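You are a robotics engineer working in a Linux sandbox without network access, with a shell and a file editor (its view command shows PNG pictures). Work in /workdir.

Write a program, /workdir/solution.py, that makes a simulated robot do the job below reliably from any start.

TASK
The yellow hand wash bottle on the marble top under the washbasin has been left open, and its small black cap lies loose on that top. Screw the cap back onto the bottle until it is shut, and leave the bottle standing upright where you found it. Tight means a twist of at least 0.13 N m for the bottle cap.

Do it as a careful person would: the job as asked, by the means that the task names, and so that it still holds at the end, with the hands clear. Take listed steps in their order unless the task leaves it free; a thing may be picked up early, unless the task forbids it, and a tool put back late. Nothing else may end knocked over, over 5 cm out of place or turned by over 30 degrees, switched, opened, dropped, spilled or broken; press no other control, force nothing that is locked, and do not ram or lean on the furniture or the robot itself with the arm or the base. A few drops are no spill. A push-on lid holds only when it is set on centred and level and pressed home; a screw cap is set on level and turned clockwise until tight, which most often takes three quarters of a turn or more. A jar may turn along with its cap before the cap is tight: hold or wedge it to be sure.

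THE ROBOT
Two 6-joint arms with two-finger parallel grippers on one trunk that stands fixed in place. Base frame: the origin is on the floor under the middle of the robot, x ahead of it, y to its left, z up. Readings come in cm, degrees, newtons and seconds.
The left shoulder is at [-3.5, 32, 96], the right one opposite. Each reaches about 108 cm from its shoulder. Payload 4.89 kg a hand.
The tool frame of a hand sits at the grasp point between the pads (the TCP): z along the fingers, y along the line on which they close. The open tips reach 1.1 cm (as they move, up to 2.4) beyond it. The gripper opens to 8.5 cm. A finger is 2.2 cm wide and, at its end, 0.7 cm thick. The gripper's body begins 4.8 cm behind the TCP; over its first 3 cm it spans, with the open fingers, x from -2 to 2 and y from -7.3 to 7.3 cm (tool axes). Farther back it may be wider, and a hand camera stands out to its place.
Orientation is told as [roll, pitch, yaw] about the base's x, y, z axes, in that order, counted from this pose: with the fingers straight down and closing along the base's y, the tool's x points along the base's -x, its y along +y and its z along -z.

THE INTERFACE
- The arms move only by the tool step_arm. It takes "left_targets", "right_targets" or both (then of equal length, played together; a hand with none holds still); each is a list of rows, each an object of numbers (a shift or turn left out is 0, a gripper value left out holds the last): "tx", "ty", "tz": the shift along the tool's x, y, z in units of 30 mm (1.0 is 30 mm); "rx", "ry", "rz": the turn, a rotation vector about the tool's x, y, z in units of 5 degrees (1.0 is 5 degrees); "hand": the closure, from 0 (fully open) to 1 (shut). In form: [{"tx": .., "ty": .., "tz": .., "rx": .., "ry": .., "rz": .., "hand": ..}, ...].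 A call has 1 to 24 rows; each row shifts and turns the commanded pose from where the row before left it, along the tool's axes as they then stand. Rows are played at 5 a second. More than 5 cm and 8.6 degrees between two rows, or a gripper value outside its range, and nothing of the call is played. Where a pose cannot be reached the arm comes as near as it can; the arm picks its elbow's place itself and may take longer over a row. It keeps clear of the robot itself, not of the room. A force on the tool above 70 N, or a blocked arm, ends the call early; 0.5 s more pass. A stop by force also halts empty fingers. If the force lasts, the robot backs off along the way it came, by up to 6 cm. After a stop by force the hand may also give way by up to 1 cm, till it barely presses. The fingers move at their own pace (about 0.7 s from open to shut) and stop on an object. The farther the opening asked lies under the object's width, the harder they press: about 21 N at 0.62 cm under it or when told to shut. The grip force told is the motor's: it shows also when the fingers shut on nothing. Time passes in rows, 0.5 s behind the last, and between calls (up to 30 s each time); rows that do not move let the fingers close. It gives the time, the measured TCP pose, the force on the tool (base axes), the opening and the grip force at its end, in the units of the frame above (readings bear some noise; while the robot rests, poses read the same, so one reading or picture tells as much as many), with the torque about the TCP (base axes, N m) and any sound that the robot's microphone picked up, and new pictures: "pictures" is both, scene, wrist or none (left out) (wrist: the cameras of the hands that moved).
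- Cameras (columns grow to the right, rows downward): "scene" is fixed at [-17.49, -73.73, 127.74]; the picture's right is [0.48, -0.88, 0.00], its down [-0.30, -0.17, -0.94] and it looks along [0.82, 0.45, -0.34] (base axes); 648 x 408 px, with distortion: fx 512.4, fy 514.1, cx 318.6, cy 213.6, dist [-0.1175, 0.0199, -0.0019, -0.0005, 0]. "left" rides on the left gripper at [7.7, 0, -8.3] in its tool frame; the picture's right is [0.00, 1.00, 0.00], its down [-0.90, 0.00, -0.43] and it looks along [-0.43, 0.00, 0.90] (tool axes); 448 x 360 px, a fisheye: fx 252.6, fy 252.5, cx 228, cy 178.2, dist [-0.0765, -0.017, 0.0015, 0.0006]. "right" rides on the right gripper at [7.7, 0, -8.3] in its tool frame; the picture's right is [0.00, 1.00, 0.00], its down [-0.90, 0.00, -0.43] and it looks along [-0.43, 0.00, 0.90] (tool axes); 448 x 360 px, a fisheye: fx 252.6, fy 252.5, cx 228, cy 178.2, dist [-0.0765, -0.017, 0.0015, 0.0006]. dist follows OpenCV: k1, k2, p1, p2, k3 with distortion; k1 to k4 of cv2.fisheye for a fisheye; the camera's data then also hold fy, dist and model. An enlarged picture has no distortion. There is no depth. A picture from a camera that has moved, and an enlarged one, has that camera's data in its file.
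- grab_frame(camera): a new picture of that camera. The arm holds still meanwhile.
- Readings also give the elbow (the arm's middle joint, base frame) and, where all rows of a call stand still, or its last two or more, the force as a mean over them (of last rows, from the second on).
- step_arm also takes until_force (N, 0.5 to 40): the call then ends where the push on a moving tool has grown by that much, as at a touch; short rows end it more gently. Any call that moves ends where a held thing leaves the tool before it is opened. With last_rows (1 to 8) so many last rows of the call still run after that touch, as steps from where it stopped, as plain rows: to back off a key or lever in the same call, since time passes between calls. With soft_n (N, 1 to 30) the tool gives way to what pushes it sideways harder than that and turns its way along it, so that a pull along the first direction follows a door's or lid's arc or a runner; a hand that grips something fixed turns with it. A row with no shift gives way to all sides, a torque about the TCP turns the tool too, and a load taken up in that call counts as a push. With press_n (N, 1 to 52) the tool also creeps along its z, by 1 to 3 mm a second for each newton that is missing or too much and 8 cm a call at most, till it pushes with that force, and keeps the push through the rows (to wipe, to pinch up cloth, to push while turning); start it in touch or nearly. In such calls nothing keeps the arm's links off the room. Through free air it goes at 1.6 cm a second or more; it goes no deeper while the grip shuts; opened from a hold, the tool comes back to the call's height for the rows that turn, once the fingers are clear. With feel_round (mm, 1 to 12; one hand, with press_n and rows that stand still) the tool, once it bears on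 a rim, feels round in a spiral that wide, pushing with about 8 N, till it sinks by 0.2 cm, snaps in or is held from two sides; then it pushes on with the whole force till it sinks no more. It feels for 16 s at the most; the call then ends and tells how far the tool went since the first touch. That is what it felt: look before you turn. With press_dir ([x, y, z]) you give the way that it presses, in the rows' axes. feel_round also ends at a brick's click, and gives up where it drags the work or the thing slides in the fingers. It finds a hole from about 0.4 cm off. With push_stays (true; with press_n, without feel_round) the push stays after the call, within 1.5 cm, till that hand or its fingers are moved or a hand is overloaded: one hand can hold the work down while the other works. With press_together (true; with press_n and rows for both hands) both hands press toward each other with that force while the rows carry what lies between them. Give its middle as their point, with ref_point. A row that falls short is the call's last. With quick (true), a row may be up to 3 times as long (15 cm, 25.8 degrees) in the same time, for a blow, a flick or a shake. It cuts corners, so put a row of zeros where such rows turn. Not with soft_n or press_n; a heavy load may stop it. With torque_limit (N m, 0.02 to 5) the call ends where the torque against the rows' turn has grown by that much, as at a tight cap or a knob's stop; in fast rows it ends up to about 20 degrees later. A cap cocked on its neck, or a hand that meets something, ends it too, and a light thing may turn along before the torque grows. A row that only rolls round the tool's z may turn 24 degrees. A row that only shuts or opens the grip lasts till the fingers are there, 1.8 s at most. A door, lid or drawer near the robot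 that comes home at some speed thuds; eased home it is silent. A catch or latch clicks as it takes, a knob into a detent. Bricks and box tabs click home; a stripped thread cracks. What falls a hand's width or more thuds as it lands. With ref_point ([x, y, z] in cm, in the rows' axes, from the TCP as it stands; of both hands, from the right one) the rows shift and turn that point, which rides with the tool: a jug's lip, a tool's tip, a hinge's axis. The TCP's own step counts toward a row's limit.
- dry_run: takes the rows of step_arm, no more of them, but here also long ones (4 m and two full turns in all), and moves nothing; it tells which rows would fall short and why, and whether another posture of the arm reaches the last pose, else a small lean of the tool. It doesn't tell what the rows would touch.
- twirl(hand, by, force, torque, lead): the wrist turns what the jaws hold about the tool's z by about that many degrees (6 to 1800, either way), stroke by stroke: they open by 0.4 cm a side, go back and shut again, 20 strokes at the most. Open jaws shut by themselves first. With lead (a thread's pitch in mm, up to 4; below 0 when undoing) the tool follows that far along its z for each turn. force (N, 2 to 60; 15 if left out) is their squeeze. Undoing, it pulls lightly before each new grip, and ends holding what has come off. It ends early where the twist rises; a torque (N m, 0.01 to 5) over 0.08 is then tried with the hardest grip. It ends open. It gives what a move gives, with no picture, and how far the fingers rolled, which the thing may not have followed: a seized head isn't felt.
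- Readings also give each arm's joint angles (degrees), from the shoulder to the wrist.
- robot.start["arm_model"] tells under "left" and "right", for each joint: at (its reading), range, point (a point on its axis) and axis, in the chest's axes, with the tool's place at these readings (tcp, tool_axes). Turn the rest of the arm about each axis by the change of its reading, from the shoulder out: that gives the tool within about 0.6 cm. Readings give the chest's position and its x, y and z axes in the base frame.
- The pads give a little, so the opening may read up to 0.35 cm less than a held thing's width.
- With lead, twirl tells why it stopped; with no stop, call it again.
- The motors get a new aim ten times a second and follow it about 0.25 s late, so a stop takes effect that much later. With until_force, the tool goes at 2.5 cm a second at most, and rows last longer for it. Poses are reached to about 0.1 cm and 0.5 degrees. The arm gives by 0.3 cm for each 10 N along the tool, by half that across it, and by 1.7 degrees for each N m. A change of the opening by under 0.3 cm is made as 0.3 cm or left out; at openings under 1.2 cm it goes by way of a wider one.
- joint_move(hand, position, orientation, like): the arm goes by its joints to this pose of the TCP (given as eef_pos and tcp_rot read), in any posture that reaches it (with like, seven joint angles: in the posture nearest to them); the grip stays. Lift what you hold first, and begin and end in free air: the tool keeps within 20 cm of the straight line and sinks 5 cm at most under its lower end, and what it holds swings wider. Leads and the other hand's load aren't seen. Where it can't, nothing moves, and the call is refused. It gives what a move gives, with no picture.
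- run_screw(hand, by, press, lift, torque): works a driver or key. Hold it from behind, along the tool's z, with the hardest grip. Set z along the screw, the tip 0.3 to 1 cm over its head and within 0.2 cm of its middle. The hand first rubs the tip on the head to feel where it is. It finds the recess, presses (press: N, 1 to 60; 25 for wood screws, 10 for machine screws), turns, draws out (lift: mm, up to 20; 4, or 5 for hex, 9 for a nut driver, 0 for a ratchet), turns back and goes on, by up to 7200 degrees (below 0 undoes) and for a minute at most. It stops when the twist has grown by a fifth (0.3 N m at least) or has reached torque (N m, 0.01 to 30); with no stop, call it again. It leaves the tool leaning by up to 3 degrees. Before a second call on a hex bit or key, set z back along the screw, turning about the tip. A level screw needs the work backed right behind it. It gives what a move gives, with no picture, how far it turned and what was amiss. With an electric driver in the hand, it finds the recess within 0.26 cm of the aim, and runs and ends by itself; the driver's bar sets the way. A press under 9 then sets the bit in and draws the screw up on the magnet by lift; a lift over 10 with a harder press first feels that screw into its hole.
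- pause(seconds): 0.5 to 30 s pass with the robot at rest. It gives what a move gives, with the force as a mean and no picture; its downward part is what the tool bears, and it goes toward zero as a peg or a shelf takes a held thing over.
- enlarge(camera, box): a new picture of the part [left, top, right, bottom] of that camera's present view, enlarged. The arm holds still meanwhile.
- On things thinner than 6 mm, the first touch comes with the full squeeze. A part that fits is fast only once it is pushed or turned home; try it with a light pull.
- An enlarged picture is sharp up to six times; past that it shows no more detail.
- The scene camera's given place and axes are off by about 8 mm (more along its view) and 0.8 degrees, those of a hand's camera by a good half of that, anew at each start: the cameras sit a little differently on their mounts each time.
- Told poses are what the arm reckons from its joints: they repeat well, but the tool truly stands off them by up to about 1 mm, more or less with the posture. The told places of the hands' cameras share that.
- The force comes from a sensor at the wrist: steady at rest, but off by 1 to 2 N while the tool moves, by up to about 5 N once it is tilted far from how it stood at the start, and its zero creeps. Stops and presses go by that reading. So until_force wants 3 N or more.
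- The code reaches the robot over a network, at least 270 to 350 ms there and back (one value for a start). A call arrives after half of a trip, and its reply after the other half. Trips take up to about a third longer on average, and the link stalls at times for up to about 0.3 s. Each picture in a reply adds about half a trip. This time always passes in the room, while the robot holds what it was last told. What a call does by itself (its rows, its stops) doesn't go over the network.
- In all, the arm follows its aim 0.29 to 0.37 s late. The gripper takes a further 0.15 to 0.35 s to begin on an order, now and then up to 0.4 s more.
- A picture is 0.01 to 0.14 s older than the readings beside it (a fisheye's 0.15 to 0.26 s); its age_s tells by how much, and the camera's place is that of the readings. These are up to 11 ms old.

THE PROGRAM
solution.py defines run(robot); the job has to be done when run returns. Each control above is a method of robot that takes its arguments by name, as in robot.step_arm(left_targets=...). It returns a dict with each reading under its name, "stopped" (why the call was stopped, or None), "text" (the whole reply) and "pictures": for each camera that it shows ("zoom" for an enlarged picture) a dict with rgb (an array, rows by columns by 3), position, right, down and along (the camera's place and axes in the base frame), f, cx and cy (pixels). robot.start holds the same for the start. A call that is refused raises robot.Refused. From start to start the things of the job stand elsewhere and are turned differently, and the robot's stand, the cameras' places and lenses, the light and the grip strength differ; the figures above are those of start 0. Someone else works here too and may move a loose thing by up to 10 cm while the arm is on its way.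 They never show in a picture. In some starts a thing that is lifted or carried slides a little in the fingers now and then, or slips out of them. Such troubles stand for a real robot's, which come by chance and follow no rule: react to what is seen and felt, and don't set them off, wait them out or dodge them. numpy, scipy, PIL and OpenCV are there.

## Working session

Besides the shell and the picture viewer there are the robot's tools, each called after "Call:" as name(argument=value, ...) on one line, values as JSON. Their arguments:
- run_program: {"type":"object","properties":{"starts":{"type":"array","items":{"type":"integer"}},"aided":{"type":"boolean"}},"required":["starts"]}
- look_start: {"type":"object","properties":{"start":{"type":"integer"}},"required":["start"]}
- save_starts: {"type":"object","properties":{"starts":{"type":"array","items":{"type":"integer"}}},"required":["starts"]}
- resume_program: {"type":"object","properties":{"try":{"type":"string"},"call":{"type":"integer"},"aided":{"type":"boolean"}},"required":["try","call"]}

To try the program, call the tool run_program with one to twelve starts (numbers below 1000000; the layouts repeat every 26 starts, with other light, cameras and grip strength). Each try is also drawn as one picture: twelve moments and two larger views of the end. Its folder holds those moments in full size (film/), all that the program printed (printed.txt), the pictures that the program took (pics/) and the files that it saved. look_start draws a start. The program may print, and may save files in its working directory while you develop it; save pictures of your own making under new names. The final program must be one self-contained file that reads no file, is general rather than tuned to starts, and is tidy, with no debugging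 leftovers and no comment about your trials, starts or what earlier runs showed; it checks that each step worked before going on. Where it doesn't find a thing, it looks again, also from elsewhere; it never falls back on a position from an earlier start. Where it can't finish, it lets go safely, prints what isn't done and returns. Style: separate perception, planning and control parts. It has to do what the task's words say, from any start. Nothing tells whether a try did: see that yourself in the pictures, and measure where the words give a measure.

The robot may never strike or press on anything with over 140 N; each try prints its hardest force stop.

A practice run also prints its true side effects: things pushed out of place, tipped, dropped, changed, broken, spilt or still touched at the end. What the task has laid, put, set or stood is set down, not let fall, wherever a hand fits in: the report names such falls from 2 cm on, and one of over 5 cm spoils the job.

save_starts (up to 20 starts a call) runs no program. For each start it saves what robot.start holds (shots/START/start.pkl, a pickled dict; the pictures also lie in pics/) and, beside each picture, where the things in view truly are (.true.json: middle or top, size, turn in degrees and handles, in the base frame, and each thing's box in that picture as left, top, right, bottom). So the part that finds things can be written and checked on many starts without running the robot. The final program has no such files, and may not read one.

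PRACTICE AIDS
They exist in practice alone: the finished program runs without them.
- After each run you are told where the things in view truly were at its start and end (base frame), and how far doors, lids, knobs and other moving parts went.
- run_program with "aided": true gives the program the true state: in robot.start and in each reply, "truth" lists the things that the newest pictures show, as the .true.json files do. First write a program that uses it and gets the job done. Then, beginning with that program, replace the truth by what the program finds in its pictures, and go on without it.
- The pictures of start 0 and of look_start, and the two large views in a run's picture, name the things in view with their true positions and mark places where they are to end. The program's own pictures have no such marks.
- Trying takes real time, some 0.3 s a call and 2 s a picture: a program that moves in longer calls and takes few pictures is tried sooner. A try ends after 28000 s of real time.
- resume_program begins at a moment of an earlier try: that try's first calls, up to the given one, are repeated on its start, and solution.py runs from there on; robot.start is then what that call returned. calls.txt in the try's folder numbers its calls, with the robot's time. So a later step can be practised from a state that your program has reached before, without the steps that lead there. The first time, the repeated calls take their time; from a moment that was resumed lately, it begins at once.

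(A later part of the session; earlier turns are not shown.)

```bash
cd /workdir; cat dev/src/11_see.py
```

```text
# ---------------------------------------- bottle and cap

FOOT, ONE_SIDE, TOP, OTHER_SIDE = ALL_RUNS = (0, 1, 2, 3)     # the runs of an outline
RUN_POINTS = 50
MOUNT_PLAY = 0.4                      # how far (cm, and degrees) a camera may sit off on its mount


@dataclass
class Shape:
    """An upright cylinder with a rounded top edge, and how it stands out from what is behind it."""
    name: str
    radius: float
    height: float
    rounding: float
    feature: callable                 # of the colour; greater on the thing than round it
    contrast: float                   # by this much at least
    convincing: float                 # the likeness from which it counts as found

    def outline(self, eye, feet, count):
        """Points on the silhouette, with outward and along directions, for each place of its foot."""
        feet = np.asarray(feet, float)[..., None, :]
        towards = eye - feet
        graze = np.degrees(np.arccos(np.minimum(self.radius / np.linalg.norm(towards[..., :2], axis=-1), 0.9)))
        share, one = (np.arange(count) + 0.5) / count, np.ones(count)
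        angles = np.concatenate([graze * (2 * share - 1), graze * one,
                                 graze + (360 - 2 * graze) * share, -graze * one], axis=-1)
        heights = (self.height - self.rounding) * np.concatenate([0 * one, share, one, 1 - share])
        rounding = self.rounding * np.concatenate([0 * one, one, one, one])[:, None]
        climb = np.concatenate([0 * one, one, 0 * one, -one])[:, None]
        radial = at_height(heading_vector(heading_of(towards) + angles), 0.0)
        along = np.where(climb == 0, np.cross(UP, radial), climb * UP)
        core = feet + (self.radius - rounding) * radial + heights[:, None] * UP
        outward = unit(np.cross(along, core - eye))
        outward *= np.sign(np.sum(outward * (core - feet - UP * self.height / 2), axis=-1, keepdims=True))
        return core + rounding * outward, np.array([outward, along])


CAP = Shape("cap", CAP_RADIUS, CAP_HEIGHT, 0.15, darkness, 0.6, 0.7)
BOTTLE = Shape("bottle", BOTTLE_RADIUS, BODY_HEIGHT + 1.2, 1.5, goldness, 0.18, 0.55)


def likeness(view, stand, shape, feet, band=0.3):
    """For each place of its foot, how well the view shows the thing there (1 at best)."""
    points, (outward, _) = shape.outline(view.position, feet, 6)
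    inside, outside = (view.colours_of(points + side * band * shape.radius * outward, stand) for side in (-1, 1))
    contrast = np.clip(shape.feature(inside - outside) / shape.contrast, -1.0, 1.0)
    known = np.isfinite(contrast)
    return np.where(known, 1.5 * contrast - 0.5, 0.0).sum(axis=-1) / np.maximum(known.sum(axis=-1), 18)


def find_thing(views, stand, shape):
    """Roughly where on the top the bottle or the cap stands, or None."""
    step = 0.2 * shape.radius
    grid = at_height(stand.to_base(grid_of(TOP_LOW - 1.0, TOP_HIGH + 1.0, step)), TOP_Z)
    free = stand.has_room(grid, -1.0, shape.radius - 1.5)
    maps = np.zeros((len(views), *free.shape))
    maps[:, free] = [np.maximum(likeness(view, stand, shape, grid[free]), 0.0) for view in views]
    agreement = ndimage.maximum_filter(maps ** 2, (1, int(4.0 / step), int(4.0 / step))).sum(axis=0)
    distances = np.array([np.linalg.norm(view.position - grid, axis=-1) for view in views])
    merit = ndimage.gaussian_filter(maps, (0, 1, 1)) + agreement - distances / 150
    best = np.unravel_index(np.where(maps >= shape.convincing, merit, -np.inf).argmax(), maps.shape)
    return grid[best[1:]][:2] if maps[best] >= shape.convincing else None


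@dataclass
class Sighting:
    """The edges of a thing in one view, and where its foot is by that view alone."""
    view: View
    shape: Shape
    foot: np.ndarray
    pixels: np.ndarray
    normals: np.ndarray
    found: np.ndarray

    def misfits(self, foot, mount=None):
        """How far (cm) the edges are from the outline of the thing with its foot there."""
        view = self.view if mount is None else self.view.mounted(mount)
        points = self.shape.outline(view.position, foot, RUN_POINTS)[0][self.found]
        across = np.sum((view.project(points) - self.pixels[self.found]) * self.normals[self.found], axis=1)
        return np.nan_to_num(across, nan=1e3) * np.linalg.norm(points - view.position, axis=1) / view.focal[0]


def sight(view, stand, shape, foot, runs, firmness):
    """Fits these runs of a thing's outline to a view, starting at `foot`; None if they do not fit.

    `firmness` is how strongly the foot is held at its height.
    """
    height = foot[2]
    wanted = np.isin(np.arange(4 * RUN_POINTS) // RUN_POINTS, runs)
    pixel = np.linalg.norm(foot - view.position) / view.focal[0]
    for share in (0.3, 0.15, 0.07):
        reach = max(share * shape.radius, 2.5 * pixel)
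        points, directions = shape.outline(view.position, foot, RUN_POINTS)
        pixels, normals, found = find_edges(view, points, directions, reach / pixel, shape.feature, shape.contrast / 40)
        found &= wanted & ~behind_basin(stand, view.position, points)
        if found.sum() < 0.3 * wanted.sum():
            return None
        seen = Sighting(view, shape, foot, pixels, normals, found)
        foot = least_squares(lambda at: np.append(seen.misfits(at), firmness * (at[2] - height)), foot,
                             loss="cauchy", f_scale=reach / 5, x_scale=0.1).x
    seen.foot = foot
    seen.found[seen.found] = np.abs(seen.misfits(foot)) < max(0.03 * shape.radius, pixel)
    return seen if seen.found.sum() >= 0.3 * wanted.sum() else None


def locate(view, stand, shape):
    """Where on the top one view shows the bottle or the cap, or None."""
    place = find_thing([view], stand, shape)
    seen = None if place is None else sight(view, stand, shape, at_height(place, TOP_Z), ALL_RUNS, 30.0)
    return place if seen is None else seen.foot[:2]


def sight_lying_cap(view, stand, near):
    """Sights the cap on the top by the far edge of its lid, which has neither ribs nor a shadow."""
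    feet = at_height(near + grid_of([-2.4, -2.4], [2.4, 2.4], 0.12).reshape(-1, 2), TOP_Z)
    scores = likeness(view, stand, CAP, feet)
    if scores.max() < 0.35:
        return None
    return sight(view, stand, CAP, feet[scores > scores.max() - 0.05].mean(axis=0), [TOP], 1.0)


def measure_held_cap(view, stand, tcp):
    """Where the foot of the cap is between the fingers, in the tool's axes; or None."""
    offsets = np.insert(grid_of([-1.3, 1.2], [1.3, 3.8], 0.05).reshape(-1, 2), 1, 0.0, axis=1)
    feet = tcp + offsets @ view.tool.T
    seen = sight(view, stand, CAP, feet[likeness(view, stand, CAP, feet, band=0.1).argmax()], [FOOT, TOP], 0.0)
    return None if seen is None else (seen.foot - tcp) @ view.tool


def fit_mount(sightings):
    """The cap's place and the camera's mount that explain all the sightings, and the worst misfit."""
    def misfits(guess):
        edges = np.concatenate([seen.misfits(guess[:3], guess[3:]) for seen in sightings])
        return np.concatenate([edges / 0.03, guess[3:] / MOUNT_PLAY, [(guess[2] - TOP_Z) / 0.1]])

    fit = least_squares(misfits, [*sightings[-1].foot[:2], TOP_Z, *np.zeros(6)], loss="soft_l1", x_scale=0.1).x
    return fit[:2], fit[3:], max(np.abs(seen.misfits(fit[:3], fit[3:])).mean() for seen in sightings)


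def flank_evidence(view, bottle):
    """Headings from the camera, and how much like the bottle's left and right flank each looks.

    A flank is a band of upright edges, as wide as the clear wall, that ends at the silhouette.
    """
    away = bottle - view.position[:2]
    distance, step = np.sqrt(away @ away - BOTTLE_RADIUS ** 2), 0.005
    headings = heading_of(away) + np.degrees(np.arange(-3.6, 3.6, step) / distance)
    places = at_height(view.position[:2] + distance * heading_vector(headings), TOP_Z)
    colours = view.colours_of(places + np.arange(8.0, 11.7, 0.05)[:, None, None] * UP)
    slopes = np.gradient(ndimage.convolve1d(colours, np.ones(15) / 15, axis=0), step, axis=1)
    strength = np.nan_to_num(known_mean(np.linalg.norm(slopes, axis=2), axis=0))
    across = np.arange(-24, 25) * step
    band = np.exp(-0.5 * ((across + 0.03) / 0.035) ** 2) - 0.5 * np.exp(-0.5 * ((across - 0.065) / 0.02) ** 2)
    return headings, [ndimage.correlate1d(strength / (strength + 2.0), band[::side] / band.sum()) for side in (1, -1)]


def measure_bottle(views, near):
    """The bottle's axis from close views all round it, or None."""
    places = near + grid_of([-0.7, -0.7], [0.7, 0.7], 0.008).reshape(-1, 1, 2)
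    radii = BOTTLE_RADIUS + np.arange(-0.13, 0.09, 0.01)
    scores = []
    for view in views:
        headings, flanks = flank_evidence(view, near)
        away = places - view.position[:2]
        middle = headings[0] + (heading_of(away) - headings[0]) % 360.0
        half = np.degrees(np.arcsin(radii / np.linalg.norm(away, axis=-1)))
        scores += [np.interp(middle + side * half, headings, flank) for side, flank in zip((1, -1), flanks)]
    score = np.mean(scores, axis=0).max(axis=1)
    print("flanks", score.max())
    return places[score.argmax(), 0] if score.max() > 0.6 else None
```

```bash
cd /workdir; cat dev/src/20_plan.py dev/src/21_plan.py
```

```text
# ======================================================================================
# Planning
# ======================================================================================

def box_distance(points, low, high):
    outside = np.maximum(low - points, points - high)
    return np.linalg.norm(np.maximum(outside, 0), axis=-1) + np.minimum(outside.max(axis=-1), 0)


def post_distance(points, xy, radius, top):
    """Signed distance to an upright cylinder that ends at the height `top`."""
    side = np.linalg.norm(points[..., :2] - xy, axis=-1) - radius
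    above = points[..., 2] - top
    return np.hypot(np.maximum(side, 0), np.maximum(above, 0)) + np.minimum(np.maximum(side, above), 0)


def hand_spheres(opening):
    """Spheres [x, y, z, radius] in the tool frame that make up the gripper with its camera."""
    tip, half = tip_reach(opening), opening / 2
    knuckle = np.array([half + 1.7, tip - 5.6])
    elbow = np.array([3.75 + 0.28 * opening, -6.3 - 0.26 * opening])
    finger = [(0.75, half + 0.38, tip - 0.35, 0.35)]
    finger += [(0.4, half + 0.7, tip - back, 0.7) for back in (1.4, 2.6, 3.8)]
    finger += [(0.8, *(knuckle + share * (elbow - knuckle)), 1.2) for share in (0.0, 0.33, 0.67, 1.0)]
    spheres = [(sx * x, sy * y, z, r) for x, y, z, r in finger for sx in (-1, 1) for sy in (-1, 1)]
    for side in (-1, 1):
        spheres += [(0, side, -7.2, 2.4), (7.7, 0.7 * side, -9.4, 1.8),
                    (-4.2, side, -9.4, 1.3), (-4.2, side, -11.3, 1.3)]
    spheres += [(5, 0, -11.7, 1.2), (0, 0, -11, 3.8), (0, 0, -14, 3.8), (0, 0, -17, 3.8),
                (0, 0, -20.5, 4.3), (0, 0, -24, 4.6), (0, 0, -26.5, 4.6)]
    return np.array(spheres, float)


class ArmModel:
    """Closed-form kinematics of one arm in the posture that it starts in (elbow up)."""

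    def __init__(self, start, side):
        model = start["arm_model"][side]
        points, axes = np.array(model["point"]), np.array(model["axis"])
        self.mirror = 1.0 if side == "right" else -1.0
        self.base = np.array(start["chest position"]) + points[0] @ np.array(start["chest axes"])
        self.upper = np.linalg.norm(np.cross(points[3] - points[0], axes[1]))
        self.fore = np.linalg.norm(np.cross(points[4] - points[3], axes[1]))
        self.offset = abs((points[5] - points[0]) @ axes[1])
        self.link = abs((points[6] - points[5]) @ axes[5])
        self.tool = abs((np.array(model["tcp"]) - points[5]) @ axes[6])
        self.ranges = np.delete(np.array(model["range"]), 2, axis=0) + [5.0, -5.0]
        self.ranges[2, 0] = 18.0          # neither a stretched elbow
        self.ranges[4] = 20.0, 160.0      # nor a straight wrist

    def bearing(self, point):
        """The yaw at which the wrist roll is in the middle of its range, fingers down at `point`."""
        away = np.asarray(point)[..., :2] - self.base[:2]
        sine = np.clip(self.offset / np.linalg.norm(away, axis=-1), -1, 1)
        return heading_of(away) - self.mirror * np.degrees(np.arcsin(sine))

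    def natural_yaw(self, point, yaw):
        """The same direction as `yaw`, counted so that the wrist roll can get there."""
        return self.bearing(point) + wrap(yaw - self.bearing(point))

    def solve(self, poses):
        """Joint angles and link spheres for each of the poses."""
        axes = tool_axes(poses)
        fingers, up = axes[:, :, 2], np.array([0.0, 0.0, 1.0])
        wrist = poses[:, :3] - self.tool * fingers
        bearing = self.bearing(wrist)
        ahead = at_height(heading_vector(bearing), 0.0)
        inward = self.mirror * np.cross(up, ahead)
        link = self.mirror * unit(np.cross(fingers, inward))
        bend = wrist - self.link * link
        forward, height = np.sum((bend - self.base) * ahead, axis=1), bend[:, 2] - self.base[2]
        cosine = (forward ** 2 + height ** 2 - self.upper ** 2 - self.fore ** 2) / (2 * self.upper * self.fore)
        elbow = np.arccos(np.clip(cosine, -1, 1))
        shoulder = np.arctan2(forward, height) - np.arctan2(self.fore * np.sin(elbow),
                                                            self.upper + self.fore * np.cos(elbow))
        pitch = shoulder + elbow + np.arctan2(link[:, 2], np.sum(link * ahead, axis=1))
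        swing = np.arccos(np.clip(np.sum(fingers * inward, axis=1), -1, 1))
        roll = np.degrees(np.arctan2(np.sum(link * axes[:, :, 1], axis=1), -np.sum(link * axes[:, :, 0], axis=1)))
        level_roll = bearing - poses[:, 5]
        roll = level_roll + wrap(roll - level_roll)
        joints = np.column_stack([self.mirror * bearing, np.degrees([shoulder, elbow, pitch, swing]).T,
                                  self.mirror * roll])

        knee = self.base + self.upper * (np.sin(shoulder)[:, None] * ahead + np.cos(shoulder)[:, None] * up)
        side = self.offset * inward
        links = [(self.base + side, knee + side, 6.5, 8), (knee + side, knee, 6.5, 3),
                 (knee, bend - side, 5.5, 9), (bend - 1.1 * side, bend, 5.0, 4), (bend, wrist, 4.8, 3)]
        spheres = [np.insert(np.linspace(a, b, count, axis=1), 3, radius, axis=2) for a, b, radius, count in links]
        return joints, np.concatenate(spheres, axis=1)

    def reaches(self, poses):
        return self.in_range(self.solve(np.atleast_2d(poses))[0])

    def in_range(self, joints):
        return bool(np.all((joints > self.ranges[:, 0]) & (joints < self.ranges[:, 1])))

    def spheres(self, poses, opening):
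        """Joint angles, and all spheres of arm and hand in the base frame, for each of the poses."""
        poses = np.atleast_2d(poses)
        joints, arm = self.solve(poses)
        hand = np.tile(hand_spheres(opening), (len(poses), 1, 1))
        hand[..., :3] = hand[..., :3] @ tool_axes(poses).transpose(0, 2, 1) + poses[:, None, :3]
        return joints, np.concatenate([hand, arm], axis=1)


class Obstacles:
    """What an arm has to keep clear of: the room and, where given, bottle, cap and the other arm."""

    def __init__(self, stand, bottle=None, cap=None, other_arm=None):
        self.stand, self.bottle, self.cap, self.other_arm = stand, bottle, cap, other_arm

    def clearance(self, arm, poses, opening):
        """The least gap over all the poses; minus infinity if the arm cannot take one of them."""
        joints, spheres = arm.spheres(poses, opening)
        if not arm.in_range(joints):
            return -np.inf
        points, own = spheres[..., :3], self.stand.to_own(spheres[..., :3])
        gaps = [box_distance(own, *box) for box in FIXTURES.values()]
        gaps += [post_distance(own, 0.0, BASIN_RADIUS, RIM_Z), box_distance(points, *ROBOT_BEAM)]
        if self.bottle is not None:
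            gaps.append(post_distance(points, self.bottle, BOTTLE_RADIUS, TOP_Z + BODY_HEIGHT + 0.5))
            gaps.append(post_distance(points, self.bottle, CAP_RADIUS, NECK_TOP_Z + 0.6))
        if self.cap is not None:
            gaps.append(post_distance(points, self.cap, CAP_RADIUS, TOP_Z + CAP_HEIGHT))
        if self.other_arm is not None:
            between = np.linalg.norm(points[..., None, :] - self.other_arm[:, :3], axis=-1)
            gaps.append((between - self.other_arm[:, 3]).min(axis=-1) - 1.0)
        return float((np.min(gaps, axis=0) - spheres[..., 3]).min())

    def path_clearance(self, arm, waypoints, opening, from_outside=False):
        """The least gap along the waypoints; `from_outside` lets the path begin out of the usual reach."""
        poses = subdivide(waypoints, 1.5, 8.0)
        while from_outside and len(poses) > 1 and not arm.reaches(poses[0]) and \
                np.linalg.norm(poses[0, :3] - waypoints[0][:3]) < 6.0:
            poses = poses[1:]
        return self.clearance(arm, poses, opening)


PINCH_OPENING = 3.8                   # round the cap or the neck
HOLD_OPENING = 6.4                    # round the bottle's body
CAP_BELOW_TCP = 2.6                   # its foot, when it is held as it should be
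CAP_GRIP_Z = TOP_Z + CAP_BELOW_TCP    # TCP heights: holding the cap as it lies on the top,
CAP_LOOK_Z = TOP_Z + 4.6              # looking at it from close by,
NECK_LOOK_Z = NECK_TOP_Z + 3.7        # and hovering over the neck
CARRY_LIFT = 0.8


def best_of(candidates, least):
    """The candidate of the highest merit among the (gap, cost, candidate) whose gap is enough."""
    fitting = [(min(gap, 2.0) - cost, item) for gap, cost, item in candidates if gap >= least]
    return max(fitting, key=lambda entry: entry[0])[1] if fitting else None


def plan_route(arm, obstacles, start, goal, opening):
    """Waypoints from start to goal that keep clear of the obstacles, or None."""
    def detours():
        yield []
        for height in (max(start[2], goal[2]), 100.0, 106.0, 113.0):
            over_start, over_goal = raised(start, height - start[2]), raised(goal, height - goal[2])
            yield from ([over_start], [over_goal], [over_start, over_goal])
        for back in (5.0, 10.0, 16.0):
            out, into = advanced(start, -back), advanced(goal, -back)
            yield from ([out], [into], [raised(into, back)], [raised(out, back)], [out, into])
        sampler = np.random.default_rng(0)
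        for _ in range(120):
            via = start + sampler.uniform(0.1, 0.9) * (goal - start)
            via[:3] += sampler.uniform([-18, -18, -4], [18, 18, 20])
            via[3:5] *= sampler.uniform(0.3, 1.0)
            yield [advanced(start, -sampler.uniform(0, 5)), via]

    wanted = min(2.0, obstacles.clearance(arm, np.array([start, goal]), opening) - 0.15)
    if not np.isfinite(wanted):
        wanted = 2.0
    tried = []
    for detour in detours():
        gap = obstacles.path_clearance(arm, [start, *detour, goal], opening, from_outside=True)
        if gap >= wanted:
            return [*detour, goal]
        tried.append((gap, 0.0, [*detour, goal]))
    return best_of(tried, 0.4)


def plan_parking(arm, obstacles):
    """A pose on the arm's own side where it is out of the other arm's way."""
    candidates = []
    for outward in (0.0, 15.0, 30.0, -15.0):
        point = at_height(arm.base[:2] + 40.0 * heading_vector(-arm.mirror * outward), 113.0)
        pose = make_pose(point, 0.0)
        candidates.append((obstacles.clearance(arm, pose, FULL_OPENING) - 3.0, abs(outward) / 100, pose))
    return best_of(candidates, -2.0)


def plan_cap_grip(arm, obstacles, cap):
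    """The yaw for taking the cap from above, and the free range of yaws round it; or None."""
    yaws = arm.bearing(cap) + np.arange(-150.0, 151.0, 7.5)
    gaps = np.array([obstacles.path_clearance(
        arm, [make_pose([*cap, NECK_LOOK_Z], yaw), make_pose([*cap, CAP_GRIP_Z - 0.3], yaw)], PINCH_OPENING)
        for yaw in yaws])
    if gaps.max() < 0.3:
        return None
    stretches, _ = ndimage.label(gaps >= min(0.6, gaps.max()))
    roomy = ndimage.uniform_filter1d(np.clip(gaps, -1.0, 1.2), 5) - 0.001 * np.abs(yaws - yaws.mean())
    best = np.argmax(np.where(stretches > 0, roomy, -np.inf))
    free = yaws[stretches == stretches[best]]
    return yaws[best], max(free[0], yaws[best] - 45.0), min(free[-1], yaws[best] + 45.0)


def screwing_poses(arm, spot, heights):
    yaws = arm.bearing(spot) + np.linspace(-160.0, 160.0, 11)
    return np.array([make_pose([*spot, z], yaw) for z in heights for yaw in yaws])


def can_screw_at(arm, stand, spot, least=1.0):
    poses = screwing_poses(arm, spot, (NECK_TOP_Z + 1.3, NECK_LOOK_Z + 0.5))
    return Obstacles(stand).clearance(arm, poses, PINCH_OPENING) >= least


def plan_hold(holder, capper, stand, spot, least=0.5):
    """The pose in which the holder grips the bottle's body from the side, under the capper; or None."""
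    swept = capper.spheres(screwing_poses(capper, spot, [NECK_TOP_Z + 1.3]), PINCH_OPENING)[1]
    obstacles = Obstacles(stand, other_arm=np.unique(swept.reshape(-1, 4).round(1), axis=0))
    candidates = []
    for yaw in holder.bearing(spot) + np.arange(-75.0, 76.0, 5.0):
        for lean in (70.0, 62.0):
            grip = make_pose([*spot, TOP_Z + 8.4], yaw, lean, ahead=1.2)
            path = np.array([advanced(grip, -back) for back in (0.0, 3.0, 7.0)])
            if Obstacles(stand).clearance(holder, path, HOLD_OPENING) >= least:
                cost = abs(yaw - holder.bearing(spot)) / 150 + (70.0 - lean) / 50
                candidates.append((obstacles.clearance(holder, path, HOLD_OPENING), cost, grip))
    return best_of(candidates, least)


def eased_spot(stand, xy, from_basin=0.5, from_wall=0.8):
    """The nearest place where the bottle keeps these gaps to the basin and the wall."""
    own = stand.to_own(xy)
    own *= np.maximum(1.0, (BASIN_RADIUS + BOTTLE_RADIUS + from_basin) / np.linalg.norm(own, axis=-1, keepdims=True))
    own[..., 0] = np.minimum(own[..., 0], TOP_HIGH[0] - BOTTLE_RADIUS - from_wall)
    return stand.to_base(own)


def plan_track(stand, start, goal, cap=None):
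    """Places along which the bottle goes, just above the top and round the basin; or None."""
    count = int(np.linalg.norm(goal - start) / 1.5) + 2
    track = np.vstack([start, eased_spot(stand, np.linspace(start, goal, count), 0.9, 1.0), goal])
    if cap is not None and np.linalg.norm(track - cap, axis=1).min() < BOTTLE_RADIUS + CAP_RADIUS + 0.5:
        return None
    return track


def plan_carry(arm, obstacles, track):
    """The pose in which to take the bottle by its top so as to carry it along the track; or None."""
    candidates = []
    for lean in (0.0, 12.0, 20.0, 28.0, 36.0, 44.0):
        for yaw in arm.bearing(track[0]) + np.arange(-90.0, 91.0, 10.0):
            grip = make_pose([*track[0], NECK_TOP_Z - 0.55], yaw, lean, ahead=1.2)
            along = [shifted(grip, at_height(xy - track[0], CARRY_LIFT)) for xy in track]
            ends = [grip, raised(along[-1], -CARRY_LIFT)]
            poses = np.array(along + [advanced(end, -back) for end in ends for back in (0.0, 2.0, 4.0)])
            cost = lean / 60 + abs(yaw - arm.bearing(track[0])) / 400
            candidates.append((obstacles.clearance(arm, poses, PINCH_OPENING), cost, grip))
    return best_of(candidates, 0.4)


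def free_spots(stand, near):
    """Places on the top where the bottle stands safely, the nearest first."""
    grid = np.mgrid[TOP_LOW[0]:TOP_HIGH[0]:0.75, TOP_LOW[1]:TOP_HIGH[1]:0.75].reshape(2, -1).T
    spots = stand.to_base(grid)
    spots = spots[stand.has_room(spots, BOTTLE_RADIUS + 0.1, BOTTLE_RADIUS + 0.7)]
    spots = spots[np.linalg.norm(spots - near, axis=1) < 42.0]
    spots = spots[np.argsort(np.linalg.norm(spots - near, axis=1))]
    chosen = []
    for spot in spots:
        if all(np.linalg.norm(spot - other) > 1.9 for other in chosen):
            chosen.append(spot)
    return chosen


@dataclass
class WorkPlan:
    """Which hand does what, where the cap is set on and where it is tightened."""
    capper: str
    holder: str
    capping_spot: np.ndarray
    holding_spot: np.ndarray


def plan_holding_spot(holder, capper, stand, bottle):
    """The place nearest to the bottle where both hands can work on it, or None."""
    for spot in [bottle, *free_spots(stand, bottle)]:
        if can_screw_at(capper, stand, spot) and plan_hold(holder, capper, stand, spot) is not None:
            return spot
    return None


def plan_work(arms, stand, bottle, cap):
    """The plan that moves the bottle least, or None."""
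    def can_cap_at(arm, spot):
        if not can_screw_at(arm, stand, spot):
            return False
        if spot is not bottle:
            track = plan_track(stand, bottle, spot, cap)
            if track is None or plan_carry(arm, Obstacles(stand, cap=cap), track) is None:
                return False
        return plan_cap_grip(arm, Obstacles(stand, spot), cap) is not None

    plans = []
    for capper, holder in (("left", "right"), ("right", "left")):
        arm = arms[capper]
        if plan_cap_grip(arm, Obstacles(stand), cap) is None:
            continue
        first = next((spot for spot in [bottle, *free_spots(stand, bottle)] if can_cap_at(arm, spot)), None)
        second = None if first is None else plan_holding_spot(arms[holder], arm, stand, first)
        if second is not None:
            moves = np.linalg.norm([first - bottle, second - first], axis=1)
            plans.append((moves.sum() + 15.0 * np.count_nonzero(moves), WorkPlan(capper, holder, first, second)))
    return min(plans, key=lambda entry: entry[0])[1] if plans else None



def survey_poses(stand):
    """Poses from which a hand's camera overlooks the top: both strips beside the basin and the front."""
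    views = [([-14, -23, 108], 0, 15), ([-24, -4, 110], 0, 0), ([-14, 23, 108], 0, 15),
             ([-4, -27, 106], 40, 20), ([-20, -16, 104], -30, 0), ([-20, 16, 104], 30, 0)]
    return [make_pose(stand.to_base(point), stand.yaw + yaw, lean) for point, yaw, lean in views]


def plan_overview(arm, stand, cap, bottle):
    """A pose high over the top in which the camera has cap and bottle side by side, clear of the fingers."""
    candidates = []
    for share in (0.4, 0.2, 0.0):
        point = at_height(cap + share * (bottle - cap), NECK_LOOK_Z + 3.0)
        for turn in (0.0, -25.0, 25.0):
            pose = make_pose(point, arm.natural_yaw(point, heading_of(stand.centre - (cap + bottle) / 2) + turn))
            candidates.append((Obstacles(stand).clearance(arm, pose, PINCH_OPENING), abs(turn) / 50 - share, pose))
    return best_of(candidates, -np.inf)


def bottle_viewing_yaws(arm, stand, bottle):
    """Three yaws, far apart, at which the camera looks down the bottle without the basin in between."""
    middle = heading_of(stand.centre - bottle)
    yaws = [arm.natural_yaw(bottle, middle + turn) for turn in (-75.0, 0.0, 75.0)]
    return sorted(np.clip(yaws, arm.bearing(bottle) - 160.0, arm.bearing(bottle) + 160.0))


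def next_try(misses):
    """Where to try the cap next, from the measured neck, given where it has not dropped on."""
    step, play = 0.01, 0.07
    grid = grid_of([-0.35, -0.35], [0.355, 0.355], step)
    belief = (1.0 + np.sum(grid ** 2, axis=-1) / 0.08 ** 2) ** -2.0
    for miss in misses:
        belief[np.linalg.norm(grid - miss, axis=-1) < play] *= 0.15
    chance = ndimage.gaussian_filter(belief, 0.5 * play / step)
    return grid[np.unravel_index(chance.argmax(), chance.shape)]


def plan_cap_spot(arm, stand, bottle, near):
    """A roomy place for the cap on the top, as near as may be to `near`; or None."""
    for spot in [near, *free_spots(stand, near)]:
        if stand.has_room(spot, 3.0, 4.5) and np.linalg.norm(spot - bottle) > 7.5:
            grip = plan_cap_grip(arm, Obstacles(stand, bottle), spot)
            if grip is not None:
                return make_pose([*spot, CAP_GRIP_Z], grip[0])
    return None
```

```bash
cd /workdir; cat dev/src/30_control.py dev/src/40_job.py
```

```text
# ======================================================================================
# Control
# ======================================================================================

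class Hand:
    """Moves one arm through poses, takes pictures with its camera and keeps its latest readings."""

    def __init__(self, robot, side):
        self.robot, self.side = robot, side
        self.model = ArmModel(robot.start, side)
        self.reply = robot.start
        self.aim = np.zeros(6)
        self.aim = self.first_pose = self.pose
        self.first_view = View(robot.start["pictures"][side], tool_axes(self.pose))
        self.mount = np.zeros(6)
        self.cap_sightings = []

    def reading(self, name):
        return self.reply[f"{self.side}_{name}"]

    @property
    def pose(self):
        axes = Rotation.from_euler("xyz", self.reading("tcp_rot"), degrees=True).as_matrix() @ FINGERS_DOWN
        return pose_from_axes(self.reading("eef_pos"), axes, self.aim[5])

    @property
    def opening(self):
        return self.reading("gripper_width")

    def spheres(self):
        return self.model.spheres(self.pose, self.opening)[1][0]

    def step(self, rows, **options):
        self.reply = self.robot.step_arm(**{f"{self.side}_targets": rows}, **options)
        return self.reply["stopped"]

    def rest(self):
        self.reply = self.robot.pause(seconds=0.5)

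    def play(self, poses, **options):
        """Plays the poses, one a row; tells why it was stopped, if it was."""
        poses = np.vstack([self.aim, poses])
        axes = tool_axes(poses)
        shifts = np.einsum("nij,ni->nj", axes[:-1], np.diff(poses[:, :3], axis=0)) / 3.0
        turns = Rotation.from_matrix(axes[:-1].transpose(0, 2, 1) @ axes[1:]).as_rotvec(degrees=True) / 5.0
        rows = [dict(zip(("tx", "ty", "tz", "rx", "ry", "rz"), map(float, row))) for row in np.hstack([shifts, turns])]
        for first in range(0, len(rows), 24):
            stopped = self.step(rows[first:first + 24], **options)
            self.aim = poses[min(first + 24, len(rows))]
            if stopped:
                self.aim = self.pose
                return stopped
        if "press_n" in options:
            self.aim = self.pose
        return None

    def move(self, *waypoints, speed=14.0, turn_speed=38.0):
        """Goes through free air and checks that it arrives."""
        stopped = self.play(subdivide([self.aim, *waypoints], speed / 5, turn_speed / 5)[1:])
        error = self.pose - self.aim
        if np.linalg.norm(error[:3]) > 0.3 or np.abs(error[3:]).max() > 1.0:
            self.aim = self.pose
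        if stopped or np.linalg.norm(error[:3]) > 1.0 or np.abs(error[3:]).max() > 4.0:
            raise Setback(f"the {self.side} hand did not arrive ({stopped or 'it fell short'})")

    def settle(self, goal):
        """Comes to rest within 0.3 mm of a nearby pose, if the sticking joints let it."""
        aim = goal
        self.move(aim, aim, speed=4.0)
        for _ in range(8):
            error = at_height((self.pose - goal)[:2], 0.0)
            if np.linalg.norm(error) < 0.03:
                return
            aim = shifted(aim, -0.4 * error)
            self.move(shifted(aim, -0.12 * unit(error)), aim, aim)

    def feel(self, goal, force=4.0, speed=0.8):
        """Goes slowly towards a pose; tells whether it touched something on the way."""
        start = self.aim
        stopped = self.play(subdivide([start, goal], speed / 5, 2.0)[1:], until_force=force)
        if stopped:
            way = goal - start
            self.aim = start + way * ((self.pose - start)[:3] @ way[:3]) / (way[:3] @ way[:3])
        return bool(stopped)

    def set_opening(self, opening):
        self.step([{"hand": float(1.0 - opening / FULL_OPENING)}])

    def grip(self, narrowest, widest):
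        """Shuts the fingers and checks that they hold something of the expected width."""
        self.set_opening(0.0)
        if not narrowest <= self.opening <= widest:
            raise Setback(f"the {self.side} hand shut to {self.opening:.1f} cm")

    def back_off(self, opening, by):
        """Lets go and draws back along the fingers."""
        self.set_opening(opening)
        self.move(advanced(self.aim, -by), speed=6.0)

    def twirl(self, by, torque):
        """Screws clockwise, stroke by stroke, up to a torque; tells how far the fingers rolled."""
        self.reply = self.robot.twirl(hand=self.side, by=by, force=60.0, torque=torque, lead=10 * THREAD_PITCH)
        self.aim[5] = self.model.bearing(self.pose)
        self.aim = self.pose
        return self.reply["fingers rolled"]

    def twist(self):
        """The torque at rest with which the tool is urged anticlockwise, seen from above."""
        self.rest()
        return self.reading("torque")[2]

    def picture(self):
        self.rest()
        picture = self.robot.grab_frame(camera=self.side)["pictures"][self.side]
        return View(picture, tool_axes(self.pose)).mounted(self.mount)

    def close_up(self, shape, foot, margin):
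        """An enlarged view that takes in a thing with its foot there, and a margin round it."""
        self.rest()
        corners = [at_height(foot[:2] + ring(shape.radius + margin, 12), foot[2] + z) for z in (0.0, shape.height)]
        in_tool = (np.vstack(corners) - self.pose[:3]) @ tool_axes(self.pose)
        pixels = self.first_view.mounted(self.mount).project(self.first_pose[:3] + in_tool @ self.first_view.tool.T)
        size = np.array(self.first_view.colour.shape[1::-1])
        pixels = np.clip(np.nan_to_num(pixels), 0, size)
        half = int(np.clip(np.ptp(pixels, axis=0).max() / 2, 38, size.min() / 2))
        middle = np.clip((pixels.min(axis=0) + pixels.max(axis=0)) // 2, half, size - half)
        box = [int(side) for side in (*(middle - half), *(middle + half))]
        picture = self.robot.enlarge(camera=self.side, box=box)["pictures"]["zoom"]
        return View(picture, tool_axes(self.pose)).mounted(self.mount)


# ======================================================================================
# The job
# ======================================================================================

ATTEMPTS = 8
TIGHT_TORQUE = 0.17                   # accepted as tight, with room for the sensor's error
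AIMED_TORQUE = 0.21
CAP_WIDTHS = (2.2, 2.7)
NECK_OR_CAP_WIDTHS = (1.6, 2.8)
BODY_WIDTHS = (4.3, 5.1)


class Job:
    """The steps of the job, and what is known about the washstand, the bottle and the cap."""

    def __init__(self, robot):
        self.robot = robot
        self.hands = {side: Hand(robot, side) for side in ("left", "right")}
        self.arms = {side: hand.model for side, hand in self.hands.items()}
        self.capper = self.holder = None
        self.stand = self.bottle = self.cap = self.home = None
        self.cap_is_on = self.cap_is_tight = self.bottle_is_home = False
        self.turned = 0.0

    def do(self):
        """Works through the steps; after a setback it looks again and goes on from where things stand."""
        views = [self.masked(View(picture)) for picture in self.robot.start["pictures"].values()]
        for _ in range(ATTEMPTS):
            try:
                self.survey(views or self.fresh_views())
                if not self.cap_is_on:
                    self.put_cap_on()
                if not self.cap_is_tight:
                    self.tighten()
                self.put_bottle_back()
                break
            except (Setback, self.robot.Refused) as setback:
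                print(f"Setback: {setback}.")
                views = []

    # ---------------------------------------- looking

    def masked(self, view):
        view.mask_spheres(np.vstack([hand.spheres() for hand in self.hands.values()]))
        return view

    def fresh_views(self):
        scene = View(self.robot.grab_frame(camera="scene")["pictures"]["scene"])
        return [self.masked(view) for view in (scene, *(hand.picture() for hand in self.hands.values()))]

    def survey(self, views):
        """Finds the washstand, the bottle and the loose cap, looking from elsewhere if need be."""
        self.stand = self.stand or find_washstand(views) or self.search_washstand(views)
        self.bottle = find_thing(views, self.stand, BOTTLE)
        self.cap = None if self.cap_is_on else find_thing(views, self.stand, CAP)
        lookouts = iter(survey_poses(self.stand))
        while self.bottle is None or (self.cap is None and not self.cap_is_on):
            pose = next(lookouts, None)
            if pose is None:
                raise Setback(f"the {'bottle' if self.bottle is None else 'cap'} is not to be seen on the top")
            self.look_from(pose)

    def search_washstand(self, views):
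        """Turns the hands on the spot to look round."""
        for turn in (60.0, -120.0, 60.0):
            for hand in self.hands.values():
                hand.move(shifted(hand.aim, turn=turn))
            views = views + self.fresh_views()
            stand = find_washstand(views)
            if stand is not None:
                return stand
        raise Setback("the washstand is not to be seen")

    def look_from(self, pose):
        """Looks at the top from this pose, with the nearer hand that can get there."""
        for hand in sorted(self.hands.values(), key=lambda hand: np.linalg.norm(hand.model.base - pose[:3])):
            if Obstacles(self.stand).clearance(hand.model, pose, hand.opening) > 1.5:
                self.park(self.other(hand))
                self.travel(hand, pose)
                self.glance(hand)
                return

    def glance(self, hand, *needed):
        """Brings the places of bottle and cap up to date from a hand's camera, which has to show those needed."""
        view = self.masked(hand.picture())
        bottle = locate(view, self.stand, BOTTLE)
        cap = None if self.cap_is_on or hand.opening < CAP_WIDTHS[1] else locate(view, self.stand, CAP)
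        for shape, place in ((BOTTLE, bottle), (CAP, cap)):
            if place is None and shape in needed:
                raise Setback(f"the {shape.name} is no longer where it was")
        self.bottle = self.bottle if bottle is None else bottle
        self.cap = self.cap if cap is None else cap
        print("glance", bottle, cap)
        return view

    # ---------------------------------------- getting about

    def other(self, hand):
        return next(other for other in self.hands.values() if other is not hand)

    def travel(self, hand, goal):
        obstacles = Obstacles(self.stand, self.bottle, self.cap, self.other(hand).spheres())
        route = plan_route(hand.model, obstacles, hand.aim, goal, hand.opening)
        if route is None:
            raise Setback(f"there is no free way for the {hand.side} hand")
        hand.move(*route)

    def park(self, hand):
        pose = plan_parking(hand.model, Obstacles(self.stand))
        if pose is None:
            raise Setback(f"there is no place to park the {hand.side} hand")
        if np.abs(pose - hand.aim).max() > 1.0:
            self.travel(hand, pose)

    # ---------------------------------------- taking the cap

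    def put_cap_on(self):
        """Brings the bottle within reach if it is not, takes the cap and sets it on the neck."""
        for _ in range(6):
            plan = plan_work(self.arms, self.stand, self.bottle, self.cap)
            print("plan", plan)
            if plan is None:
                self.look_from(survey_poses(self.stand)[0])
                continue
            self.capper, self.holder = self.hands[plan.capper], self.hands[plan.holder]
            self.park(self.holder)
            if not self.capper.cap_sightings:
                self.calibrate()
            elif plan.capping_spot is not self.bottle:
                self.carry_bottle(plan.capping_spot)
            elif self.pick_cap():
                try:
                    return self.set_cap_on()
                finally:
                    if not self.cap_is_on:
                        self.lay_cap_down()
        raise Setback("no way was found to bring cap and bottle together")

    def overlook(self):
        """Goes high over cap and bottle and looks at both."""
        hand = self.capper
        hand.set_opening(PINCH_OPENING)
        self.travel(hand, plan_overview(hand.model, self.stand, self.cap, self.bottle))
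        return self.glance(hand, CAP)

    def sight_cap(self, height, yaws):
        """Sights the cap from straight above at each of the yaws."""
        hand, sightings = self.capper, []
        for yaw in yaws:
            self.travel(hand, make_pose([*self.cap, height], yaw))
            view = hand.close_up(CAP, at_height(self.cap, TOP_Z), 0.7 if hand.cap_sightings else 1.8)
            sightings.append(sight_lying_cap(view, self.stand, self.cap))
            if sightings[-1] is None:
                raise Setback("the cap is no longer where it was")
        return sightings

    def calibrate(self):
        """Finds how the capper's camera sits on its mount, by looking at the cap from all round."""
        hand = self.capper
        self.overlook()
        sightings = self.sight_cap(NECK_LOOK_Z, hand.model.bearing(self.cap) + np.array([-120.0, 0.0, 120.0]))
        cap, mount, misfit = fit_mount(sightings)
        print("calibrated", cap, mount, misfit)
        if misfit > 0.04:
            raise Setback("the cap moved while it was looked at")
        self.cap, hand.mount, hand.cap_sightings = cap, mount, sightings
        self.stand = fit_washstand([self.overlook()], self.stand, (10.0, 6.0, 4.0))[0]
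        print("stand", self.stand)

    def pick_cap(self):
        """Takes the cap from above; False if things have moved meanwhile."""
        hand = self.capper
        bottle, cap = self.bottle, self.cap
        self.overlook()
        grip = plan_cap_grip(hand.model, Obstacles(self.stand, self.bottle), self.cap)
        if grip is None or max(np.linalg.norm(self.bottle - bottle), np.linalg.norm(self.cap - cap)) > 1.0:
            return False
        best, low, high = grip
        cap, mount, misfit = fit_mount(hand.cap_sightings + self.sight_cap(CAP_LOOK_Z, (low, high, best)))
        print("cap", at_height(cap, TOP_Z), mount, misfit)
        if misfit > 0.04:
            hand.cap_sightings = []
            return False
        self.cap, hand.mount = cap, mount
        hand.move(make_pose([*self.cap, CAP_GRIP_Z + 1.8], best), speed=4.0)
        try:
            if hand.feel(raised(hand.aim, -1.8), speed=1.5):
                raise Setback("the fingers met something on the way down to the cap")
            hand.grip(*CAP_WIDTHS)
        except Setback:
            hand.back_off(PINCH_OPENING, 3.0)
            raise
        self.cap_taken_from, self.cap = self.cap, None
        return True

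    def lay_cap_down(self):
        """Puts the cap back on the top, if the capper still has it."""
        hand = self.capper
        if hand.opening > CAP_WIDTHS[0]:
            pose = plan_cap_spot(hand.model, self.stand, self.bottle, self.cap_taken_from)
            if pose is None:
                raise Setback("there is no place to lay the cap down")
            self.travel(hand, raised(pose, 1.8))
            hand.feel(raised(pose, -1.0))
            self.cap = pose[:2]
        hand.back_off(PINCH_OPENING, 3.0)

    # ---------------------------------------- setting the cap on

    def measure_neck(self):
        """Finds the bottle's axis to a fraction of a mm, looking down its flanks from three sides."""
        hand = self.capper
        for _ in range(3):
            expected = self.bottle
            if not can_screw_at(hand.model, self.stand, expected, least=0.6):
                raise Setback("the bottle stands where the cap cannot be turned")
            yaws = bottle_viewing_yaws(hand.model, self.stand, expected)
            yaws = yaws if abs(yaws[0] - hand.aim[5]) < abs(yaws[-1] - hand.aim[5]) else yaws[::-1]
            self.travel(hand, make_pose([*expected, NECK_LOOK_Z], yaws[0]))
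            self.glance(hand, BOTTLE)
            if np.linalg.norm(self.bottle - expected) < 0.6:
                views = []
                for yaw in yaws:
                    self.travel(hand, make_pose([*self.bottle, NECK_LOOK_Z], yaw))
                    views.append(hand.close_up(BOTTLE, at_height(self.bottle, TOP_Z), 0.6))
                axis = measure_bottle(views, self.bottle)
                print("neck", axis)
                if axis is not None:
                    self.bottle = axis
                    return
        raise Setback("the bottle's neck could not be measured")

    def held_cap(self):
        """From the TCP to the foot of the cap, as the capper's camera now shows it between the fingers."""
        hand = self.capper
        view = hand.close_up(CAP, hand.pose[:3] - CAP_BELOW_TCP * UP, 1.0)
        offset = measure_held_cap(view, self.stand, hand.pose[:3]) if hand.opening > CAP_WIDTHS[0] else None
        print("held", offset)
        if offset is None or abs(offset[0]) > 0.8 or abs(offset[2] - CAP_BELOW_TCP) > 0.8:
            raise Setback("the cap has slipped in the fingers")
        return view.tool @ offset

    def set_cap_on(self):
        """Lowers the cap onto the neck, trying again a little aside until it drops over it."""
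        hand = self.capper
        self.measure_neck()
        self.home = self.bottle if self.home is None else self.home
        yaw, offset, misses = hand.aim[5], self.held_cap(), []
        for _ in range(14):
            hand.settle(make_pose(at_height(self.bottle + next_try(misses), NECK_TOP_Z + 0.5) - offset, yaw))
            if not hand.feel(raised(hand.aim, -0.5 - CAP_DROP - 0.7)):
                raise Setback("the cap did not meet the neck")
            offset = self.held_cap()
            foot = hand.pose[:3] + offset
            print("peck", foot - at_height(self.bottle, NECK_TOP_Z))
            if foot[2] < NECK_TOP_Z - 0.6 * CAP_DROP:
                self.bottle, self.cap_is_on, self.turned = foot[:2], True, 0.0
                return
            misses.append(foot[:2] - self.bottle)
            hand.move(raised(hand.aim, 0.6), speed=3.0)
        raise Setback("the cap did not drop over the neck")

    # ---------------------------------------- tightening

    def tighten(self):
        """Starts the thread, takes the bottle to where the holder can grip it, and screws the cap tight."""
        capper, holder = self.capper, self.holder
        if capper.opening > CAP_WIDTHS[1]:
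            self.return_to_bottle()
        try:
            self.start_thread()
            spot = plan_holding_spot(holder.model, capper.model, self.stand, self.bottle)
            if spot is None:
                raise Setback("there is no place where both hands can work on the bottle")
            if spot is not self.bottle:
                self.haul(plan_track(self.stand, self.bottle, spot))
                self.grip_cap_afresh(capper.aim[5])
            self.screw_home()
        finally:
            capper.back_off(PINCH_OPENING, 3.0)
        self.park(holder)

    def return_to_bottle(self):
        """Brings the capper back over the capped bottle after it has had to let go."""
        capper = self.capper
        self.park(self.holder)
        if not can_screw_at(capper.model, self.stand, self.bottle):
            self.carry_bottle(free_spots(self.stand, self.stand.to_base(TOP_LOW + 10.0))[0])
        self.measure_neck()

    def grip_cap_afresh(self, yaw):
        """Grips the cap on the bottle from above, centred and at the right height."""
        hand = self.capper
        height = NECK_TOP_Z - CAP_DROP - THREAD_PITCH * self.turned / 360.0 + CAP_BELOW_TCP
        hand.set_opening(PINCH_OPENING)
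        hand.move(make_pose([*self.bottle, hand.aim[2]], yaw))
        if hand.feel(make_pose([*self.bottle, height], yaw), speed=2.0):
            raise Setback("the fingers met something on the way down to the cap")
        hand.set_opening(0.0)
        if not CAP_WIDTHS[0] < hand.opening < CAP_WIDTHS[1]:
            self.cap_is_on = False
            raise Setback("the cap is not on the bottle")

    def start_thread(self):
        """Gives the cap its first half turn, pressing down so that the bottle stays still."""
        hand = self.capper
        turn = max(180.0 - self.turned, 0.0)
        self.grip_cap_afresh(hand.model.bearing(self.bottle) + turn / 2)
        if turn > 0:
            end = shifted(hand.aim, -UP * THREAD_PITCH * turn / 360.0, -turn)
            if hand.play(subdivide([hand.aim, end], 1.0, 8.0)[1:], press_n=9.0):
                raise Setback("the cap jammed as it was turned")
            self.turned += turn
            hand.move(raised(hand.aim, 0.2), speed=1.0)

    def screw_home(self):
        """Holds the bottle with the other hand and turns the cap until it is tight."""
        capper, holder = self.capper, self.holder
        hold = plan_hold(holder.model, capper.model, self.stand, self.bottle, least=0.3)
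        if hold is None:
            raise Setback("the bottle cannot be held where it stands")
        holder.set_opening(HOLD_OPENING)
        self.travel(holder, advanced(hold, -7.0))
        try:
            if holder.feel(hold, force=6.0, speed=2.4):
                raise Setback("the holding hand met something on its way in")
            holder.grip(*BODY_WIDTHS)
            print("holder", holder.reading("wrist_force"), holder.opening, holder.reading("finger_force"), capper.reading("finger_force"))
            self.turned += capper.twirl(450.0, AIMED_TORQUE)
            print("turned", self.turned)
            torque = self.final_twist()
            if torque < TIGHT_TORQUE:
                raise Setback(f"the cap takes only {torque:.2f} N m")
            self.cap_is_tight = True
        finally:
            capper.set_opening(PINCH_OPENING)
            holder.back_off(HOLD_OPENING, 7.0)

    def final_twist(self):
        """Turns the cap on degree by degree and tells the greatest twist that it stood at rest."""
        hand = self.capper
        free, torques = hand.twist(), []
        hand.grip(*CAP_WIDTHS)
        while len(torques) < 15 and max(torques, default=0.0) < AIMED_TORQUE:
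            hand.play([shifted(hand.aim, turn=-1.0)])
            torques.append(hand.twist() - free)
        print("torques", np.array(torques))
        return max(torques)

    # ---------------------------------------- moving the bottle

    def carry_bottle(self, goal):
        """Takes the bottle by its top and sets it down at another place."""
        hand = self.capper
        hand.set_opening(PINCH_OPENING)
        for _ in range(4):
            expected = self.bottle
            track = plan_track(self.stand, expected, goal, self.cap)
            grip = None if track is None else plan_carry(hand.model, Obstacles(self.stand, cap=self.cap), track)
            if grip is None:
                raise Setback("the bottle cannot be carried from where it stands")
            self.travel(hand, advanced(grip, -4.0))
            self.glance(hand, BOTTLE)
            if np.linalg.norm(self.bottle - expected) < 0.3:
                break
        else:
            raise Setback("the bottle does not stay in one place")
        self.home = self.bottle if self.home is None else self.home
        try:
            if hand.feel(grip, speed=2.4):
                raise Setback("the fingers met something on the way to the bottle")
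            hand.grip(*NECK_OR_CAP_WIDTHS)
            self.haul(track)
        finally:
            hand.back_off(PINCH_OPENING, 4.0)

    def haul(self, track):
        """Lifts the gripped bottle a little, takes it along the track and sets it down."""
        hand = self.capper
        start = hand.aim
        try:
            hand.move(raised(start, CARRY_LIFT), speed=2.0)
            hand.move(*(shifted(start, at_height(xy - track[0], CARRY_LIFT)) for xy in track), speed=6.0)
        finally:
            self.bottle = track[0] + (hand.pose - start)[:2]
            if hand.opening > NECK_OR_CAP_WIDTHS[0]:
                print("set down", hand.feel(raised(hand.aim, -CARRY_LIFT - 1.0), force=3.0), hand.pose - start)

    def put_bottle_back(self):
        goal = eased_spot(self.stand, self.home)
        if np.linalg.norm(self.bottle - goal) > 1.0:
            self.carry_bottle(goal)
        self.glance(self.capper)
        print("home", self.home, self.bottle)
        self.bottle_is_home = True
        self.park(self.capper)


def run(robot):
    Job(robot).do()
```

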